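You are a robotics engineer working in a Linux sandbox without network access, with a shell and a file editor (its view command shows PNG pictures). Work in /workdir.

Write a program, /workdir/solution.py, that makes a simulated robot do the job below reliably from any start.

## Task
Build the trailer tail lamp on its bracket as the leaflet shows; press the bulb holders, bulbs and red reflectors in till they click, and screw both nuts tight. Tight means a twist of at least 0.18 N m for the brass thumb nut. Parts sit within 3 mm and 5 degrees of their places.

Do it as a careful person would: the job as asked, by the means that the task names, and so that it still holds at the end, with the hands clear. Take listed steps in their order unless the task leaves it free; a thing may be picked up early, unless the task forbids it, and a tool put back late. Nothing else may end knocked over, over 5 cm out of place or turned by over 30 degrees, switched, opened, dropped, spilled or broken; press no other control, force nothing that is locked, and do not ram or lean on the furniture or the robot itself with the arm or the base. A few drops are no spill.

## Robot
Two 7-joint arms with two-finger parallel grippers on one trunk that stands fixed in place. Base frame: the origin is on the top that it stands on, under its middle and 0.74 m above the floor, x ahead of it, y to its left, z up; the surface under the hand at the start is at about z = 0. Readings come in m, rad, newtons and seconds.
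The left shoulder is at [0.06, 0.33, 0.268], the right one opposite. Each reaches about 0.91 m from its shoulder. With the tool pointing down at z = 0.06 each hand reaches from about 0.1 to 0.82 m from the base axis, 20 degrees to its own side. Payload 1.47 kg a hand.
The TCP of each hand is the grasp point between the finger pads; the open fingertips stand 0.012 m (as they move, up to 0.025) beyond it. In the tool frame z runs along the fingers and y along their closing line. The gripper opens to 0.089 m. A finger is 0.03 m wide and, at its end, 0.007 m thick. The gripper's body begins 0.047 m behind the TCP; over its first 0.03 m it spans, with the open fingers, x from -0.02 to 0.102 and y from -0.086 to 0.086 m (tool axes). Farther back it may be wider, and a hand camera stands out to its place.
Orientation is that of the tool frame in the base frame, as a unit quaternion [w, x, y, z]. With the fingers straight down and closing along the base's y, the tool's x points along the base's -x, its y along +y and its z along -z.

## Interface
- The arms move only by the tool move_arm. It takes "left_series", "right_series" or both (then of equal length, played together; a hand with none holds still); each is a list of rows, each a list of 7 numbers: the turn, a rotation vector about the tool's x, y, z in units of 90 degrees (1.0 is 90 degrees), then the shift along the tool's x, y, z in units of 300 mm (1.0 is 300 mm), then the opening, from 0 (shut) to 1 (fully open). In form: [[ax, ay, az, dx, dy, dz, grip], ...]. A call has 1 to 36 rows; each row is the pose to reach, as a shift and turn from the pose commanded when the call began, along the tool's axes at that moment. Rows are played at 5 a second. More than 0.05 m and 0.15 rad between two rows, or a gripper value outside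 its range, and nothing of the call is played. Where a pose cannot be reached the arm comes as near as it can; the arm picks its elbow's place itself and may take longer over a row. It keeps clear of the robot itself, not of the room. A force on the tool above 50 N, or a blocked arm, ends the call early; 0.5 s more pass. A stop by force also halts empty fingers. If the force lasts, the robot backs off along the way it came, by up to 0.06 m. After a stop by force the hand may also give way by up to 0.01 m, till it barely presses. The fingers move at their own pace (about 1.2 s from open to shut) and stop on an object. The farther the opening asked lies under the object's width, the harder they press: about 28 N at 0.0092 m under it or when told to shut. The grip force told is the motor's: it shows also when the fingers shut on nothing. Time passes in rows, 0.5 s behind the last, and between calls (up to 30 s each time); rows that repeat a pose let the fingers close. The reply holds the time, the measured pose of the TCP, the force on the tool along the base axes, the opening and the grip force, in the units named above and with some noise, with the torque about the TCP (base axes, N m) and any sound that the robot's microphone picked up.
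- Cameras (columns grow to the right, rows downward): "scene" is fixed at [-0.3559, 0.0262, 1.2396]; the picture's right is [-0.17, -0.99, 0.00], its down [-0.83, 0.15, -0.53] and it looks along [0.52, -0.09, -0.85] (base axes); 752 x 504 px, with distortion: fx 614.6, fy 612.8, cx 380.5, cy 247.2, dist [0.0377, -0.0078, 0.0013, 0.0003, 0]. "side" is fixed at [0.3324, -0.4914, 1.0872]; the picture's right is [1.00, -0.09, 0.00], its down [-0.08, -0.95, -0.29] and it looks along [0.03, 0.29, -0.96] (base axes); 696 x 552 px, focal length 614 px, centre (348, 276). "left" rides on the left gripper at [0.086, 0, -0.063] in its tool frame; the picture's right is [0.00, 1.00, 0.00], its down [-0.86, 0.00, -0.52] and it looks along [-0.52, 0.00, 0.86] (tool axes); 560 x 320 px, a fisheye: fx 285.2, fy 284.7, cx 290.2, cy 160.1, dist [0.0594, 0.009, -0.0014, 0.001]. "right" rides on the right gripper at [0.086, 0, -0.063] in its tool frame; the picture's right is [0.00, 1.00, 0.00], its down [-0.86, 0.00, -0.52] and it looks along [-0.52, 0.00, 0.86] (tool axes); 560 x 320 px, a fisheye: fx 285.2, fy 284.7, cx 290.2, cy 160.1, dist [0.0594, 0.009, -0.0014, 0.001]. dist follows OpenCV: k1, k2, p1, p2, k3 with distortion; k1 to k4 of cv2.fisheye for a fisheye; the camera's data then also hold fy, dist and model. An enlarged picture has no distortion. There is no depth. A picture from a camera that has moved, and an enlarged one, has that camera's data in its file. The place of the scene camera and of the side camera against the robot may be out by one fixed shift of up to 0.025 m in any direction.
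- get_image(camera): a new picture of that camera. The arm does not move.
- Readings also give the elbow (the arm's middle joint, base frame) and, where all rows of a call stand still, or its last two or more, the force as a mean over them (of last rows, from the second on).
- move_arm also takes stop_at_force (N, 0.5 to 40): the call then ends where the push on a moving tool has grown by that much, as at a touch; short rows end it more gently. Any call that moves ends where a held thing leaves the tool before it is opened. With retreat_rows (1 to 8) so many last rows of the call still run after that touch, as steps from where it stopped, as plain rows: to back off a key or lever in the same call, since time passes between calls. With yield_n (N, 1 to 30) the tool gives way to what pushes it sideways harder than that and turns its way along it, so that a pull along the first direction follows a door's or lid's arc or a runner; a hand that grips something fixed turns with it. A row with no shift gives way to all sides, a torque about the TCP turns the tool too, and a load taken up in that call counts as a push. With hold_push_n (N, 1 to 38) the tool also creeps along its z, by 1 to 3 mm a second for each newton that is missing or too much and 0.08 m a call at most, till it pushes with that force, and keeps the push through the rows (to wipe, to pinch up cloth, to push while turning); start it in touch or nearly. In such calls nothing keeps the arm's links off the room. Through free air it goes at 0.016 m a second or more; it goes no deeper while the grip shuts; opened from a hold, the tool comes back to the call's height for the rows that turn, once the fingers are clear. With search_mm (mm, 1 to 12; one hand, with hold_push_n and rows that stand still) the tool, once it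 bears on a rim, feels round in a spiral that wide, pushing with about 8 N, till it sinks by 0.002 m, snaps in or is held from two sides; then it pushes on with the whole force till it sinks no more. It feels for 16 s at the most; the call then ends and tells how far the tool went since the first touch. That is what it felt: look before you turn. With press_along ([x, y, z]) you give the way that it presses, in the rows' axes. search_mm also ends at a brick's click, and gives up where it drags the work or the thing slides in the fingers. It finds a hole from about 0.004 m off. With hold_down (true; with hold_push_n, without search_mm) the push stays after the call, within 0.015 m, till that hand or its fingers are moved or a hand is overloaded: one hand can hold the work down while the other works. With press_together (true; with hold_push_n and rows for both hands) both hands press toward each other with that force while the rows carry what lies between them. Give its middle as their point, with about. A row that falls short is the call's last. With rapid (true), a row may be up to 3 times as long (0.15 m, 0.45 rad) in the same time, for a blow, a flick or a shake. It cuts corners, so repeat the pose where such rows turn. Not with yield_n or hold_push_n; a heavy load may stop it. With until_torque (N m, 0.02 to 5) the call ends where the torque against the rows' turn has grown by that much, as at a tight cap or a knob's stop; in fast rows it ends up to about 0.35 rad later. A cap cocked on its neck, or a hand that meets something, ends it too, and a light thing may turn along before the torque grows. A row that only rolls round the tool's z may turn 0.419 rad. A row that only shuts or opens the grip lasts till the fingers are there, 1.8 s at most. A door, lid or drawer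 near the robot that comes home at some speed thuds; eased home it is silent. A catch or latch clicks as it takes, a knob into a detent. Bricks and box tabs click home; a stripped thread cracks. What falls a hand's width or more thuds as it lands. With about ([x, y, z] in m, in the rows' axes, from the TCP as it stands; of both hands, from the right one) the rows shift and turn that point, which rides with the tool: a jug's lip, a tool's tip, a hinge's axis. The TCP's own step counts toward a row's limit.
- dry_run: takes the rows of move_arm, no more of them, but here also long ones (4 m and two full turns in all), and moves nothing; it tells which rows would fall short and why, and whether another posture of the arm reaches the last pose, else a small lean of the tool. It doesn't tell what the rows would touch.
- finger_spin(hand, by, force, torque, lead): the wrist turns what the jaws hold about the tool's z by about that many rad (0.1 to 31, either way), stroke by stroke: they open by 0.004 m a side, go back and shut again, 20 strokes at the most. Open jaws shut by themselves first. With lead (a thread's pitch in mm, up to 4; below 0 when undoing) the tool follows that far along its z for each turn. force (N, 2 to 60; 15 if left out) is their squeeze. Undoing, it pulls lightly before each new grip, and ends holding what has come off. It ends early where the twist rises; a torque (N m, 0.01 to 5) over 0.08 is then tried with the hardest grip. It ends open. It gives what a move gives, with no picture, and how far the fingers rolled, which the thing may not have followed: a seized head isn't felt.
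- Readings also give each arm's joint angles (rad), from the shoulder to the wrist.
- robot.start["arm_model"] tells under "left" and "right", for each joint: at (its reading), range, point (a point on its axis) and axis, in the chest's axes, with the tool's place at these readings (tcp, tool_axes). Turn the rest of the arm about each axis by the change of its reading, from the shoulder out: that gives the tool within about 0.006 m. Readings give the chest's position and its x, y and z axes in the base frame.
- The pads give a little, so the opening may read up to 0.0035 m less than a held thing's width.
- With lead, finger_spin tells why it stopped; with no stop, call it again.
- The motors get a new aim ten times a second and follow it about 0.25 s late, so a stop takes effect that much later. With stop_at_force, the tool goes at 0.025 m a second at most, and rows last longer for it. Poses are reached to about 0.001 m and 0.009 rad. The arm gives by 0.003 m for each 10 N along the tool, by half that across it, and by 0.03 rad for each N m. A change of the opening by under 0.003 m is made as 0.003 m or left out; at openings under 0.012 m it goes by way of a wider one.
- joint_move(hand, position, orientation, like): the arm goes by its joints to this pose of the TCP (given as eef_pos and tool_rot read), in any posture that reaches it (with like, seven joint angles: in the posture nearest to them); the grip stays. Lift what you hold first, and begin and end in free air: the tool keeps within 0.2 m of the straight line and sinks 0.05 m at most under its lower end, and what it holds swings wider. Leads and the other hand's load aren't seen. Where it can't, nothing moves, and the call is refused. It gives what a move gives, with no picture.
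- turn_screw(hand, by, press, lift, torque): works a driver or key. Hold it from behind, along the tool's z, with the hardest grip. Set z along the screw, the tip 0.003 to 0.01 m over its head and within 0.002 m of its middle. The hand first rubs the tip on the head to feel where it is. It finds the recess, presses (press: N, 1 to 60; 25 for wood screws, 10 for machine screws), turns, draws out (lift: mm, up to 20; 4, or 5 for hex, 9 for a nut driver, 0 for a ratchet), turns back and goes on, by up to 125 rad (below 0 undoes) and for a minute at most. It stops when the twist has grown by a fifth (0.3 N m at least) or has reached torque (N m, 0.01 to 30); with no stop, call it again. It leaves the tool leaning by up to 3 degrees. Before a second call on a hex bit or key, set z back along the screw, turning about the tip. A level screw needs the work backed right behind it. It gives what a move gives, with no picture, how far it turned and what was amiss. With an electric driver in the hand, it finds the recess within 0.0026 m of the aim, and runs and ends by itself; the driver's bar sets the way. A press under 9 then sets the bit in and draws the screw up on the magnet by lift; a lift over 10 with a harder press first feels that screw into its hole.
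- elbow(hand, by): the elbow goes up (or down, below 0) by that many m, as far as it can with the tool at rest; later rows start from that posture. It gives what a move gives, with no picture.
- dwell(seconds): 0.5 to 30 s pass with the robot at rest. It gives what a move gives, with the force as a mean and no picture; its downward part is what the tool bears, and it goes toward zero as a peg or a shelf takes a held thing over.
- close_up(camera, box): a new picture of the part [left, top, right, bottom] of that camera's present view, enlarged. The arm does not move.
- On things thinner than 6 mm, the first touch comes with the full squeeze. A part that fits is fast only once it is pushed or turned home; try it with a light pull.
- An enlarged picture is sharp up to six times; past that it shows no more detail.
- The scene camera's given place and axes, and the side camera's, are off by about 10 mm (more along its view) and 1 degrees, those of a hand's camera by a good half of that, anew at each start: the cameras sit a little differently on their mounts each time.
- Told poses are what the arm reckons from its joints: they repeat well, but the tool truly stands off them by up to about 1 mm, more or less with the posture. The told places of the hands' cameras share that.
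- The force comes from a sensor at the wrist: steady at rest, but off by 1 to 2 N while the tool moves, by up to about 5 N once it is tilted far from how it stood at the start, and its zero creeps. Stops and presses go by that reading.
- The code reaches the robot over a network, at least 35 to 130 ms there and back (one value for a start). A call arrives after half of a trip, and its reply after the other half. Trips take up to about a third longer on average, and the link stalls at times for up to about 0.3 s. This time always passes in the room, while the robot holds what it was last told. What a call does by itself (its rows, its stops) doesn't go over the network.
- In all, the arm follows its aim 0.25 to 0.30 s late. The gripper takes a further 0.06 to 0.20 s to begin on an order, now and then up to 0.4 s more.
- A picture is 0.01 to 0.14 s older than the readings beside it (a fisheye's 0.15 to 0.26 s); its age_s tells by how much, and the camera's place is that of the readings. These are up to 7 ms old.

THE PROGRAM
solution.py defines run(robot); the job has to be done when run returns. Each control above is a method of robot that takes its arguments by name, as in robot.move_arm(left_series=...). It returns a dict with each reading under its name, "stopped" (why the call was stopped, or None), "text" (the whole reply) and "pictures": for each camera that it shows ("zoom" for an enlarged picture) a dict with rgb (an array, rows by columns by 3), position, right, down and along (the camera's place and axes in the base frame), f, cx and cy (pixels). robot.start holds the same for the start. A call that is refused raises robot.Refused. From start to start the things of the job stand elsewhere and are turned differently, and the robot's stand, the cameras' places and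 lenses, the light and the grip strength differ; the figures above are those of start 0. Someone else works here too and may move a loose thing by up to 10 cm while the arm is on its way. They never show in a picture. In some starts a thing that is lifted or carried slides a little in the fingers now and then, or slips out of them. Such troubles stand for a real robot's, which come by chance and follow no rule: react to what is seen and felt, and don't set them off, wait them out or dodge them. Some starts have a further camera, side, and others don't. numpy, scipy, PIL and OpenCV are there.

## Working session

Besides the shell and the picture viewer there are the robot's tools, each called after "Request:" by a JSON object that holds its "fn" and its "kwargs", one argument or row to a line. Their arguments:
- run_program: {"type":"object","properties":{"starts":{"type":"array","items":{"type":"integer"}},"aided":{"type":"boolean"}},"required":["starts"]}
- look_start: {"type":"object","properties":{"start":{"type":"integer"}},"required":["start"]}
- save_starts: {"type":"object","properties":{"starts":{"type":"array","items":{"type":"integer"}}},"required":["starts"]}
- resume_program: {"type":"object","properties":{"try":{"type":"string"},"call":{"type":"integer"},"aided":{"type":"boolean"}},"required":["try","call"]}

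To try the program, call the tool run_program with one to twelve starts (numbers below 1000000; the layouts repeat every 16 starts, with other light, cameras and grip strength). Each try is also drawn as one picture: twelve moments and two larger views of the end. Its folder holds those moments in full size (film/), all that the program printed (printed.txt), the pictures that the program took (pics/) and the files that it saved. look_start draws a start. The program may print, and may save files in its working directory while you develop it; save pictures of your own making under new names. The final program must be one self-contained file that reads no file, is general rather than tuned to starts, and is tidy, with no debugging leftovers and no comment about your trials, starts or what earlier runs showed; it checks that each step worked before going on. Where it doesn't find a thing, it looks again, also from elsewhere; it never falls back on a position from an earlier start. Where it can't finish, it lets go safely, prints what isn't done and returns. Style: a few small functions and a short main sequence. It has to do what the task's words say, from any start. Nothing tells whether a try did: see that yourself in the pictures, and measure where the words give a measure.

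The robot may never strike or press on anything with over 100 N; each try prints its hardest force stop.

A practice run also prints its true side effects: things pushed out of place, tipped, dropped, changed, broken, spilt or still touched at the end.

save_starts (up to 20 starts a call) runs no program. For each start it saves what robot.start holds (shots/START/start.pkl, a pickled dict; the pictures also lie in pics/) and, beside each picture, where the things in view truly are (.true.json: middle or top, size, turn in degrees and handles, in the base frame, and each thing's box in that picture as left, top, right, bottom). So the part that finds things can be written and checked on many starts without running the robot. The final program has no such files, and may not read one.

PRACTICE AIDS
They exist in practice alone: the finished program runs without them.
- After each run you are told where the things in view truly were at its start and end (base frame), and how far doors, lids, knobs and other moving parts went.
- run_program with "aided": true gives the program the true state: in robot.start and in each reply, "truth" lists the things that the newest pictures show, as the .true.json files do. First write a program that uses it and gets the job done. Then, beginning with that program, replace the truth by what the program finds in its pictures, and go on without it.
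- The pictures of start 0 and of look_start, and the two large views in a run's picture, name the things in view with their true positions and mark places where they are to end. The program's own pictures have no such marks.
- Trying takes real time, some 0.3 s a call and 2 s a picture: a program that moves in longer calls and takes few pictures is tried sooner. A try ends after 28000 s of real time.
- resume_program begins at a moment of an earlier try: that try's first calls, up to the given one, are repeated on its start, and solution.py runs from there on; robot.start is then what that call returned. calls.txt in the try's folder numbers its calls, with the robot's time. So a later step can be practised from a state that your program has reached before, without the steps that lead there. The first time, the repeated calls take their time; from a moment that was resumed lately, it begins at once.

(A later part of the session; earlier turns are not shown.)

View /tmp/a.png

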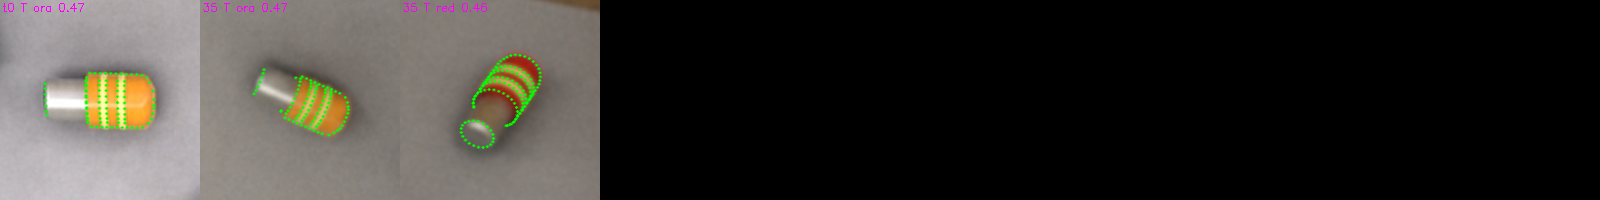

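```bash
cd /workdir && ls src dev runs 2>/dev/null | head -120 && wc -l src/* && cat src/10_geometry.py src/20_robot.py src/30_motion.py
```

```text
dev:
ba.py
base0.py
bound.pkl
data.py
devtools.py
e1.py
e10.py
e11.py
e12.py
e2.py
e3.py
e4.py
e5.py
e6.py
e7.py
e8.py
e9.py
ed.py
exp_common.py
lg.sh
lib.py
log.sh
mk.sh
mock.py
p1.py
p2.py
p3.py
p4.py
p5.py
rec.py
sheet.py
t1.py
t10.py
t11.py
t12.py
t13.py
t14.py
t15.py
t16.py
t17.py
t2.py
t20.py
t21.py
t22.py
t23.py
t24.py
t25.py
t26.py
t27.py
t28.py
t29.py
t3.py
t30.py
t31.py
t32.py
t33.py
t4.py
t5.py
t6.py
t7.py
t8.py
t9.py
tune.py
util.py

runs:
002_start0
004_start24
005_start24
006_start24
007_start8
008_start8
009_start8
010_start8
011_start8
012_start8
013_start8
014_start8
015_start0
015_start1
016_start34
016_start35
016_start36
016_start37
016_start38
016_start39
016_start41
016_start43
016_start44
016_start45
016_start46
016_start47
017_start15
017_start2
017_start4
017_start8
018_start2
018_start8
019_start1
020_start48
020_start50
020_start51
020_start53
020_start56
021_start2
021_start5
021_start8

src:
10_geometry.py
20_robot.py
30_motion.py
40_looking.py
50_shapes.py
60_seeing.py
70_world.py
80_planning.py
85_handling.py
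89_main.py
  165 src/10_geometry.py
  103 src/20_robot.py
  220 src/30_motion.py
  118 src/40_looking.py
  227 src/50_shapes.py
  117 src/60_seeing.py
  197 src/70_world.py
  171 src/80_planning.py
  181 src/85_handling.py
   85 src/89_main.py
 1584 total
import itertools
from dataclasses import dataclass, field
from functools import cached_property, lru_cache

import cv2
import numpy as np
from scipy.sparse.csgraph import dijkstra
from scipy.spatial.transform import Rotation

UP = np.array([0.0, 0.0, 1.0])
FULL_OPEN = 0.089


class Trouble(Exception):
    """A step did not work out."""


class Slipped(Trouble):
    """The held part has left the fingers."""


# ---------------------------------------------------------------- geometry

def unit(v):
    return v / (np.linalg.norm(v, axis=-1, keepdims=True) + 1e-12)


def turn(vector):
    return Rotation.from_rotvec(vector).as_matrix()


def turn_vector(matrix):
    return Rotation.from_matrix(matrix).as_rotvec()


def heading(v):
    return np.arctan2(v[1], v[0])


def level(yaw):
    return np.stack([np.cos(yaw), np.sin(yaw), 0.0 * yaw], -1)


def around(count):
    return np.arange(count) * 2 * np.pi / count


def grid(xs, ys, step, z=0.0):
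    x, y = np.meshgrid(np.arange(xs[0], xs[1] + 1e-9, step), np.arange(ys[0], ys[1] + 1e-9, step))
    return np.c_[x.ravel(), y.ravel(), np.full(x.size, z)]


@dataclass
class Pose:
    """A frame: its origin p and its axes as the columns of R."""
    p: np.ndarray
    R: np.ndarray = field(default_factory=lambda: np.eye(3))

    def __matmul__(self, other):
        if isinstance(other, Pose):
            return Pose(self @ other.p, self.R @ other.R)
        return np.asarray(other) @ self.R.T + self.p

    def inverse(self):
        return Pose(-self.p @ self.R, self.R.T)

    def shifted(self, by):
        return Pose(self.p + by, self.R)

    def nudged(self, change):
        """Shifted by change[:3] and turned about its origin by change[3:], both in the parent's axes."""
        return Pose(self.p + change[:3], turn(change[3:]) @ self.R)

    def spun(self, angle):
        """Turned about its own z."""
        return Pose(self.p, self.R @ turn(UP * angle))

    @property
    def yaw(self):
        return heading(self.R[:, 0])

    @property
    def tilt(self):
        return np.arccos(np.clip(self.R[2, 2], -1.0, 1.0))


def lies(pose):
    return abs(pose.R[2, 2]) < 0.8


def upright(p, yaw=0.0):
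    return Pose(np.array(p, float), turn(UP * yaw))


def downward(p, yaw, lean=0.0):
    """Tool pose with its camera toward yaw; a lean above 0 points the fingers that way too."""
    return Pose(np.array(p, float), turn(UP * yaw) @ np.diag([1.0, -1.0, -1.0]) @ turn([0.0, lean, 0.0]))


@dataclass
class Block:
    """An obstacle: a box of given half sizes, grown sideways by a radius."""
    pose: Pose
    half: tuple
    radius: float = 0.0

    def distance(self, points):
        d = np.abs((points - self.pose.p) @ self.pose.R) - self.half
        flat = np.maximum(d[..., :2], 0.0)
        side = np.hypot(flat[..., 0], flat[..., 1]) + np.minimum(d[..., :2].max(-1), 0.0) - self.radius
        return np.hypot(np.maximum(side, 0.0), np.maximum(d[..., 2], 0.0)) + np.minimum(np.maximum(side, d[..., 2]), 0.0)

    @cached_property
    def faces(self):
        """Outward normals of planes that enclose the block, and how far they lie from its middle."""
        normals = np.r_[level(around(24 if self.radius else 4)), [UP, -UP]]
        return normals @ self.pose.R.T, np.abs(normals) @ self.half + 0.99 * self.radius * (normals[:, 2] == 0)

    def hides(self, eye, points, margin=0.0):
        """Which points lie behind the block, grown by a margin, as seen from the eye."""
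        normals, limits = self.faces
        rate = normals @ (points - eye).T + 1e-12
        reach = (limits + margin - normals @ (eye - self.pose.p))[:, None] / rate
        return np.where(rate < 0, reach, 0.0).max(0) < np.where(rate > 0, reach, 1.0).min(0, initial=1.0)


def block(frame, xs, ys, zs, radius=0.0):
    span = np.array([xs, ys, zs], float)
    return Block(frame @ Pose(span.mean(1)), np.ptp(span, axis=1) / 2, radius)


def post(p, radius, height):
    return block(upright(p), (0, 0), (0, 0), (0, height), radius)


def gap(balls, blocks):
    """Least distance from each set of balls (..., n, [x y z r]) to the blocks, 0.1 m at most."""
    least = np.full(balls.shape[:-2], 0.1)
    for b in blocks:
        near = np.abs(balls[..., :3] - b.pose.p).max(-1) - balls[..., 3] < np.linalg.norm(b.half) + b.radius + 0.1
        if near.any():
            d = np.full(near.shape, 0.1)
            d[near] = b.distance(balls[near][:, :3]) - balls[near][:, 3]
            least = np.minimum(least, d.min(-1))
    return least


def ball_gap(balls, others):
    """Least distance from each set of balls to another set (one for all, or one each)."""
    d = np.linalg.norm(balls[..., :, None, :3] - others[..., None, :, :3], axis=-1)
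    return (d - balls[..., :, None, 3] - others[..., None, :, 3]).min((-1, -2))


def ball_row(a, b, radius, count):
    return [[*p, radius] for p in np.linspace(a, b, count)]


def balls_hide(balls, eye, points):
    """Which points lie behind any of the balls, as seen from the eye."""
    centres, sight = balls[:, :3] - eye, points - eye
    ranges = np.linalg.norm(centres, axis=1)
    behind = np.linalg.norm(sight, axis=1, keepdims=True) > ranges - balls[:, 3]
    return ((unit(sight) @ centres.T > np.sqrt(np.maximum(ranges ** 2 - balls[:, 3] ** 2, 0.0))) & behind).any(1)


# ---------------------------------------------------------------- the robot's shape and kinematics

def tip_reach(opening):
    """How far the fingertips stand beyond the TCP."""
    return np.sqrt(0.055 ** 2 - (0.0355 - (FULL_OPEN - opening) / 2) ** 2) - 0.030


def hand_balls(opening):
    """The gripper, its camera and the wrist as balls in the tool frame."""
    tip, half, k = tip_reach(opening), opening / 2, opening / FULL_OPEN
    balls = [[0.088, 0, -0.075, 0.022], [0.055, 0, -0.11, 0.014], [-0.04, 0, -0.1, 0.024]]
    balls += ball_row([0, -0.028, -0.07], [0, 0.028, -0.07], 0.026, 3)
    balls += ball_row([0, -0.02, -0.11], [0, 0.02, -0.11], 0.034, 2)
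    balls += ball_row([0, 0, -0.15], [0, 0, -0.255], 0.046, 4)
    for s in (-1, 1):
        balls += ball_row([-0.0115, s * (half + 0.0035), tip - 0.0035], [0.0115, s * (half + 0.0035), tip - 0.0035], 0.0038, 5)
        for back in (0.016, 0.028, 0.04):
            balls += ball_row([-0.009, s * (half + 0.0065), tip - back], [0.009, s * (half + 0.0065), tip - back], 0.0072, 3)
        balls += ball_row([0, s * (half + 0.011), tip - 0.046], [0, s * (0.048 + 0.03 * k), -0.036 - 0.031 * k], 0.011, 3)
    return np.array(balls)


def robot_blocks():
    """The parts of the robot that stand still: the mast and the feet of the arms."""
    origin = upright([0, 0, 0])
    blocks = [post([0, 0, 0], 0.05, 0.085), block(origin, (-0.115, 0.075), (-0.035, 0.035), (0.085, 0.11)),
              block(Pose(np.array([0, 0, 0.11]), turn([0, -0.272, 0])), (0, 0), (0, 0), (0, 0.65), 0.02),
              block(origin, (-0.2, -0.06), (-0.09, 0.09), (0.74, 0.92))]
    for y in (-0.33, 0.33):
        blocks += [post([0.06, y, 0], 0.064, 0.012), post([0.06, y, 0], 0.047, 0.2),
                   block(upright([0.06, y, 0]), (-0.085, 0), (-0.025, 0.025), (0.015, 0.055))]
    return blocks


class Chain:
    """Kinematics of one arm, for many postures at once."""

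    def __init__(self, model, chest):
        self.at, (self.low, self.high) = np.array(model["at"]), np.array(model["range"]).T
        self.points, self.axes = np.array(model["point"]) + chest, unit(np.array(model["axis"]))
        self.tool = Pose(np.array(model["tcp"]) + chest, Rotation.from_matrix(np.array(model["tool_axes"]).T).as_matrix())
        self.shoulder, self.sense = self.points[0], np.sign(self.axes[0, 2])
        shoulder, _, upper, elbow, wrist = self.points[:5]
        fore = wrist + self.axes[4] * ((elbow - wrist) @ self.axes[4])
        self.links = [(0, ball_row(shoulder - 0.03 * self.axes[1], shoulder + 0.03 * self.axes[1], 0.062, 2)),
                      (1, ball_row(shoulder * 0.7 + upper * 0.3, upper * 0.8 + shoulder * 0.2, 0.062, 3)),
                      (2, [[*elbow, 0.08]]),
                      (3, ball_row(fore * 0.8 + wrist * 0.2, fore * 0.2 + wrist * 0.8, 0.056, 4)),
                      (4, [[*wrist, 0.058]])]

    def motions(self, q):
        """How each link has moved from the model's posture: turns (n, 7, 3, 3) and shifts (n, 7, 3)."""
        R, t, turns, shifts = np.eye(3), np.zeros(3), [], []
        for point, axis, angle in zip(self.points, self.axes, (q - self.at).T):
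            step = turn(angle[:, None] * axis)
            t = t + (R @ (point - step @ point)[..., None])[..., 0]
            R = R @ step
            turns.append(R)
            shifts.append(t)
        return np.stack(turns, 1), np.stack(shifts, 1)

    def poses(self, q):
        turns, shifts = self.motions(q)
        return [Pose(t, R) @ self.tool for R, t in zip(turns[:, 6], shifts[:, 6])]

    def balls(self, q, carried):
        """The arm's balls, followed by those given in the tool frame, for each posture."""
        R, t = self.motions(q)
        groups = self.links + [(6, np.c_[self.tool @ carried[:, :3], carried[:, 3]])]
        link = np.concatenate([[k] * len(b) for k, b in groups])
        rest = np.concatenate([b for _, b in groups])
        centres = np.einsum("nkij,kj->nki", R[:, link], rest[:, :3]) + t[:, link]
        return np.concatenate([centres, np.broadcast_to(rest[:, 3:], centres.shape[:2] + (1,))], -1)

    def solve(self, poses, q):
        """Postures for the tool poses, from the guesses q and with their third joint kept; and which are true."""
        p, R, q = np.array([a.p for a in poses]), np.array([a.R for a in poses]), np.array(q, float)
        for _ in range(30):
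            turns, shifts = self.motions(q)
            tcp = turns[:, 6] @ self.tool.p + shifts[:, 6]
            miss = np.c_[p - tcp, 0.3 * turn_vector(R @ (turns[:, 6] @ self.tool.R).transpose(0, 2, 1))]
            axes = np.einsum("nkij,kj->nki", turns, self.axes)
            points = np.einsum("nkij,kj->nki", turns, self.points) + shifts
            J = np.concatenate([np.cross(axes, tcp[:, None] - points), 0.3 * axes], -1)
            J[:, 2] = 0.0
            step = (J @ np.linalg.solve(J.transpose(0, 2, 1) @ J + 1e-4 * np.eye(6), miss[..., None]))[..., 0]
            if np.abs(step).max() < 1e-5:
                break
            q += step / np.maximum(1.0, np.abs(step).max(1, keepdims=True) / 0.5)
            q[:, 6] = (q[:, 6] + np.pi) % (2 * np.pi) - np.pi
            q[:, :6] = np.clip(q[:, :6], self.low[:6] + 0.06, self.high[:6] - 0.06)
        return q, (np.linalg.norm(miss, axis=1) < 5e-4) & (np.abs(q[:, 6]) < self.high[6] - 0.12)

    def guesses(self, pose, swivels):
        """Rough elbow-up postures for a tool pose; close to the arm's foot, also with the wrist turned over."""
        wrist = pose.p - 0.2 * pose.R[:, 2] - self.shoulder
        base, roll = self.sense * heading(wrist), self.sense * (heading(wrist) - pose.yaw)
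        found = [[base - 0.7 * s, -0.1, s, 2.0, 0.0, 1.1, roll] for s in swivels]
        if np.hypot(*wrist[:2]) < 0.23:
            found += [[base - s, -0.25, s, 2.8, -2.9 * np.sign(s), -0.55, roll + np.pi] for s in swivels if s]
        return found


# ---------------------------------------------------------------- moving the arms

JOINT_WEIGHTS = np.array([1.0, 1.0, 1.0, 1.0, 0.7, 0.7, 0.35])
ON_THE_WAY = np.array([0.015, 0.004, 0.05])  # room kept from things, from the robot and from the table


class Cell:
    """The robot, its newest readings and what is known to stand around it."""

    def __init__(self, robot):
        self.robot, self.reading, self.random = robot, robot.start, np.random.default_rng(0)
        self.own, self.keep_out, self.lamp, self.parts, self.hunches, self.clicks = robot_blocks(), {}, None, [], [], 0
        self.arms = [Arm(self, "left"), Arm(self, "right")]

    def call(self, control, **arguments):
        reply = getattr(self.robot, control)(**arguments)
        if "left_eef_pos" in reply:
            self.reading = reply
        self.clicks += any(line.startswith("heard") and ("snap" in line or "click" in line) for line in reply["text"].splitlines())
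        return reply

    def blocks(self, but=()):
        """The blocks of all things whose places are known."""
        return [b for part in self.parts if part.pose and part not in but for b in part.kind.shape.blocks(part.pose)]


class Arm:
    """One arm. Once it has a rest posture, it waits there whenever the other arm works."""

    def __init__(self, cell, name):
        self.cell, self.name, start = cell, name, cell.robot.start
        self.chain = Chain(start["arm_model"][name], np.array(start["chest position"]))
        self.camera_error, self.asked, self.aim = Pose(np.zeros(3)), FULL_OPEN, self.pose
        self.load, self.in_hand, self.rest, self.resting, self.shunned = None, None, None, False, np.full((1, 7), 9.0)

    def read(self, what):
        return np.array(self.cell.reading[f"{self.name}_{what}"])

    @property
    def other(self):
        return self.cell.arms[self.name == "left"]

    @property
    def pose(self):
        return Pose(self.read("eef_pos"), Rotation.from_quat(np.roll(self.read("tool_rot"), -1)).as_matrix())

    @property
    def opening(self):
        return float(np.clip(self.read("gripper_width"), 0.0, FULL_OPEN))

    @property
    def joints(self):
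        return self.read("joint angles")

    @property
    def force(self):
        return self.read("mean force" if f"{self.name}_mean force" in self.cell.reading else "contact_force")

    def carried(self):
        """The balls of the hand and of what it holds, in the tool frame."""
        hand = hand_balls(self.opening)
        return hand if self.load is None else np.r_[hand, self.load.kind.shape.balls(self.in_hand)]

    def clearance(self, q, carried, but=()):
        """For each posture, the room that is left to the things around, to the robot itself and to the table."""
        tcp = len(self.chain.balls(q[:1], carried)[0])
        balls = self.chain.balls(q, np.r_[carried, np.zeros((1, 4))])
        balls, tcp = balls[:, :tcp], balls[:, tcp, :2]
        waiting = self.other.joints if self.other.rest is None else self.other.rest
        other = self.other.chain.balls(waiting[None], hand_balls(FULL_OPEN))[0]
        big = balls[0, :, 3] > 0.02
        robot = [gap(balls[:, 2:], self.cell.own), ball_gap(balls[:, big], other[other[:, 3] > 0.02]) - 0.036,
                 ball_gap(balls[:, 10:][:, big[10:]], balls[:, :4]) + 0.01]
        robot += [np.linalg.norm(tcp - arm.chain.shoulder[:2], axis=1) - 0.102 for arm in self.cell.arms]
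        things = gap(balls, [*self.cell.blocks(but), *self.cell.keep_out.values()])
        return np.c_[things, np.min(robot, 0), (balls[..., 2] - balls[..., 3]).min(1)]

    def postures(self, poses, swivels=(0.0, 0.7, -0.7)):
        """The postures that reach the poses, and the number of the pose that each belongs to."""
        numbers, rough = zip(*[(k, q) for k, pose in enumerate(poses) for q in self.chain.guesses(pose, swivels)])
        q, true = self.chain.solve([poses[k] for k in numbers], rough)
        return q[true], np.array(numbers)[true]

    def awkwardness(self, q):
        """A cost for postures that are twisted, folded, stretched, near a stop or like one that could not be reached."""
        to_stop = np.minimum(q - self.chain.low, self.chain.high - q).min(1)
        like_shunned = np.clip(1 - np.linalg.norm((q[:, None] - self.shunned) * JOINT_WEIGHTS, axis=2) / 0.8, 0, 1).sum(1)
        folded = np.maximum(0, q[:, 3] - 2.8) * np.maximum(0, q[:, 5] - 0.6)
        return (0.3 * np.abs(q[:, 2]) + 0.05 * q[:, 4] ** 2 + 15 * folded + np.maximum(0, 0.9 - q[:, 3])
                + 2 * np.maximum(0, 0.3 - to_stop) + 4 * like_shunned)

    def distance(self, q):
        return np.linalg.norm((q - self.joints) * JOINT_WEIGHTS, axis=1)

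    def waypoints(self, ends):
        """Clear postures to pass through between two ends: above and near them, and scattered over the table."""
        random, foot = self.cell.random, self.chain.shoulder * [1, 1, 0]
        raised = [(pose.shifted(UP * z), q) for pose, q in zip(self.chain.poses(ends), ends) for z in (0.04, 0.08, 0.15, 0.25)]
        spots = [downward(foot + level(a) * r + UP * (0.11 + 0.4 * z ** 2), a + roll)
                 for a, r, z, roll in random.uniform([-2.6, 0.22, 0.0, -2.6], [2.6, 0.6, 1.0, 2.6], (120, 4))]
        q = np.r_[self.chain.solve(*zip(*raised))[0], self.postures(spots, (0.0,))[0],
                  np.repeat(ends, 40, 0) + random.normal(0, 0.2, (80, 7)) + [0, -0.1, 0, 0, 0, 0.1, 0]]
        q = q[((q > self.chain.low + 0.05) & (q < self.chain.high - 0.05)).all(1)]
        return q[(self.clearance(q, self.carried()) > ON_THE_WAY + 0.005).all(1)]

    def route(self, goal, direct=True):
        """Postures that lead to the goal with nothing in between, or None. A load is kept low."""
        carried, nodes = self.carried(), np.array([self.joints, goal])
        ends = self.clearance(nodes, carried)

        def free(a, b):
            steps = np.linspace(nodes[a], nodes[b], 3 + int(np.abs(nodes[a] - nodes[b]) @ JOINT_WEIGHTS / 0.06))
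            need = np.min([ON_THE_WAY] + [np.minimum(0.8 * ends[k], ends[k]) - 0.002 for k in (a, b) if k < 2], 0)
            return (self.clearance(steps, carried) > need).all()

        if direct and free(0, 1):
            return [goal]
        nodes = np.r_[nodes, self.waypoints(nodes)]
        height = np.array([pose.p[2] for pose in self.chain.poses(nodes)]) * (4.0 if self.load else 0.0)
        cost = (np.linalg.norm((nodes[:, None] - nodes) * JOINT_WEIGHTS, axis=2) + 0.3) * (1 + height[:, None] + height)
        cost[0, 1], checked = 0.0, set()
        for _ in range(250):
            before, way = dijkstra(cost, indices=0, return_predecessors=True)[1], [1]
            while way[0] > 0:
                way.insert(0, before[way[0]])
            if way[0] < 0:
                break
            for a, b in zip(way, way[1:]):
                if (a, b) not in checked and not free(a, b):
                    cost[a, b] = cost[b, a] = 0.0
                    break
                checked.add((a, b))
            else:
                return list(nodes[way[1:]])
        return None

    def swing(self, goal):
        """Go by the joints to a posture, in legs on which the tool runs nearly straight."""
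        path = np.array([pose.p for pose in self.chain.poses(np.linspace(self.joints, goal, 9))])
        if np.abs(path - np.linspace(path[0], path[-1], 9)).max() > 0.09 or path[:, 2].min() < path[[0, -1], 2].min() - 0.025:
            self.swing((self.joints + goal) / 2)
            return self.swing(goal)
        pose = self.chain.poses(goal[None])[0]
        reply = self.cell.call("joint_move", hand=self.name, position=pose.p.tolist(), like=goal.tolist(),
                               orientation=np.roll(Rotation.from_matrix(pose.R).as_quat(), 1).tolist())
        self.resting = False
        if self.heed(reply, pose)["stopped"]:
            raise Trouble(f"the {self.name} arm was stopped on its way")

    def travel(self, goal, tries=2):
        """Go to a posture round whatever is in the way; False where there is no way."""
        if self.other.rest is not None and not self.other.resting:
            self.other.park()
        for attempt in range(tries):
            way = self.route(goal, direct=attempt == 0)
            try:
                for node in way or []:
                    self.swing(node)
            except self.cell.robot.Refused:
                continue
            if way:
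                return True
        self.shunned = np.r_[self.shunned, [goal]]
        return False

    def park(self):
        if not self.travel(self.rest, tries=5):
            raise Trouble(f"the {self.name} arm finds no way out of the other's way")
        self.resting = True

    def choose_rest(self):
        """Settle on a raised posture to wait in, turned away from the other arm as far as there is room."""
        outward = np.sign(self.chain.shoulder[1]) * self.chain.sense
        q = np.array([[outward * a, -0.5, 0.0, 1.3, 0.0, 1.7, 0.0] for a in np.arange(-0.5, 0.6, 0.1)])
        free = np.logical_and.accumulate(self.clearance(q, self.carried())[:, 0] > 0.04)
        self.rest = q[max(free.sum() - 1, 0)]
        self.park()

    def heed(self, reply, goal):
        """Keep track of where the arm was sent, and notice when its load is gone."""
        self.aim = self.pose if reply["stopped"] or goal is None else goal
        if self.load and (self.opening < self.load.kind.grip.width / 2 or "left the tool" in (reply["stopped"] or "")):
            raise Slipped(f"the {self.load} slipped out of the fingers")
        return reply

    def rows(self, goal, step):
        shift, spin = (goal.p - self.aim.p) @ self.aim.R, turn_vector(self.aim.R.T @ goal.R)
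        count = int(min(32, max(np.linalg.norm(shift) / step, np.linalg.norm(spin) / 0.12))) + 1
        return [[*(spin * k / (np.pi / 2)), *(shift * k / 0.3), self.asked / FULL_OPEN] for k in np.arange(1, count + 1) / count]

    def move(self, goal, step=0.03, linger=0, **options):
        """Go straight to a pose, in rows of about the given length."""
        rows = self.rows(goal, step)
        reply = self.cell.call("move_arm", **{self.name + "_series": np.array(rows + rows[-1:] * linger).tolist()}, **options)
        return self.heed(reply, None if "hold_push_n" in options else goal)

    def correct(self, goal):
        """Take out what the arm misses a pose by."""
        for share in (0.9, 0.6):
            miss = np.r_[goal.p - self.pose.p, turn_vector(goal.R @ self.pose.R.T)]
            if np.linalg.norm(miss * [1, 1, 0.5, 0.05, 0.05, 0.1]) > 0.0005:
                self.move(self.aim.nudged(share * miss))

    def home_in(self, goal):
        self.move(goal, 0.012)
        self.correct(goal)

    def feel(self, by, force=3.5, step=0.002):
        """Move slowly by a shift; True where the tool touched something on the way."""
        return bool(self.move(self.aim.shifted(by), step, stop_at_force=force)["stopped"])

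    def push(self, force, seconds, **options):
        """Press straight down with a force, for a while."""
        return self.move(self.aim, linger=int(5 * seconds), hold_push_n=force, press_along=(-UP @ self.aim.R).tolist(), **options)

    def set_fingers(self, opening):
        self.asked = float(np.clip(opening, 0.0, FULL_OPEN))
        return self.move(self.aim, linger=1)
```

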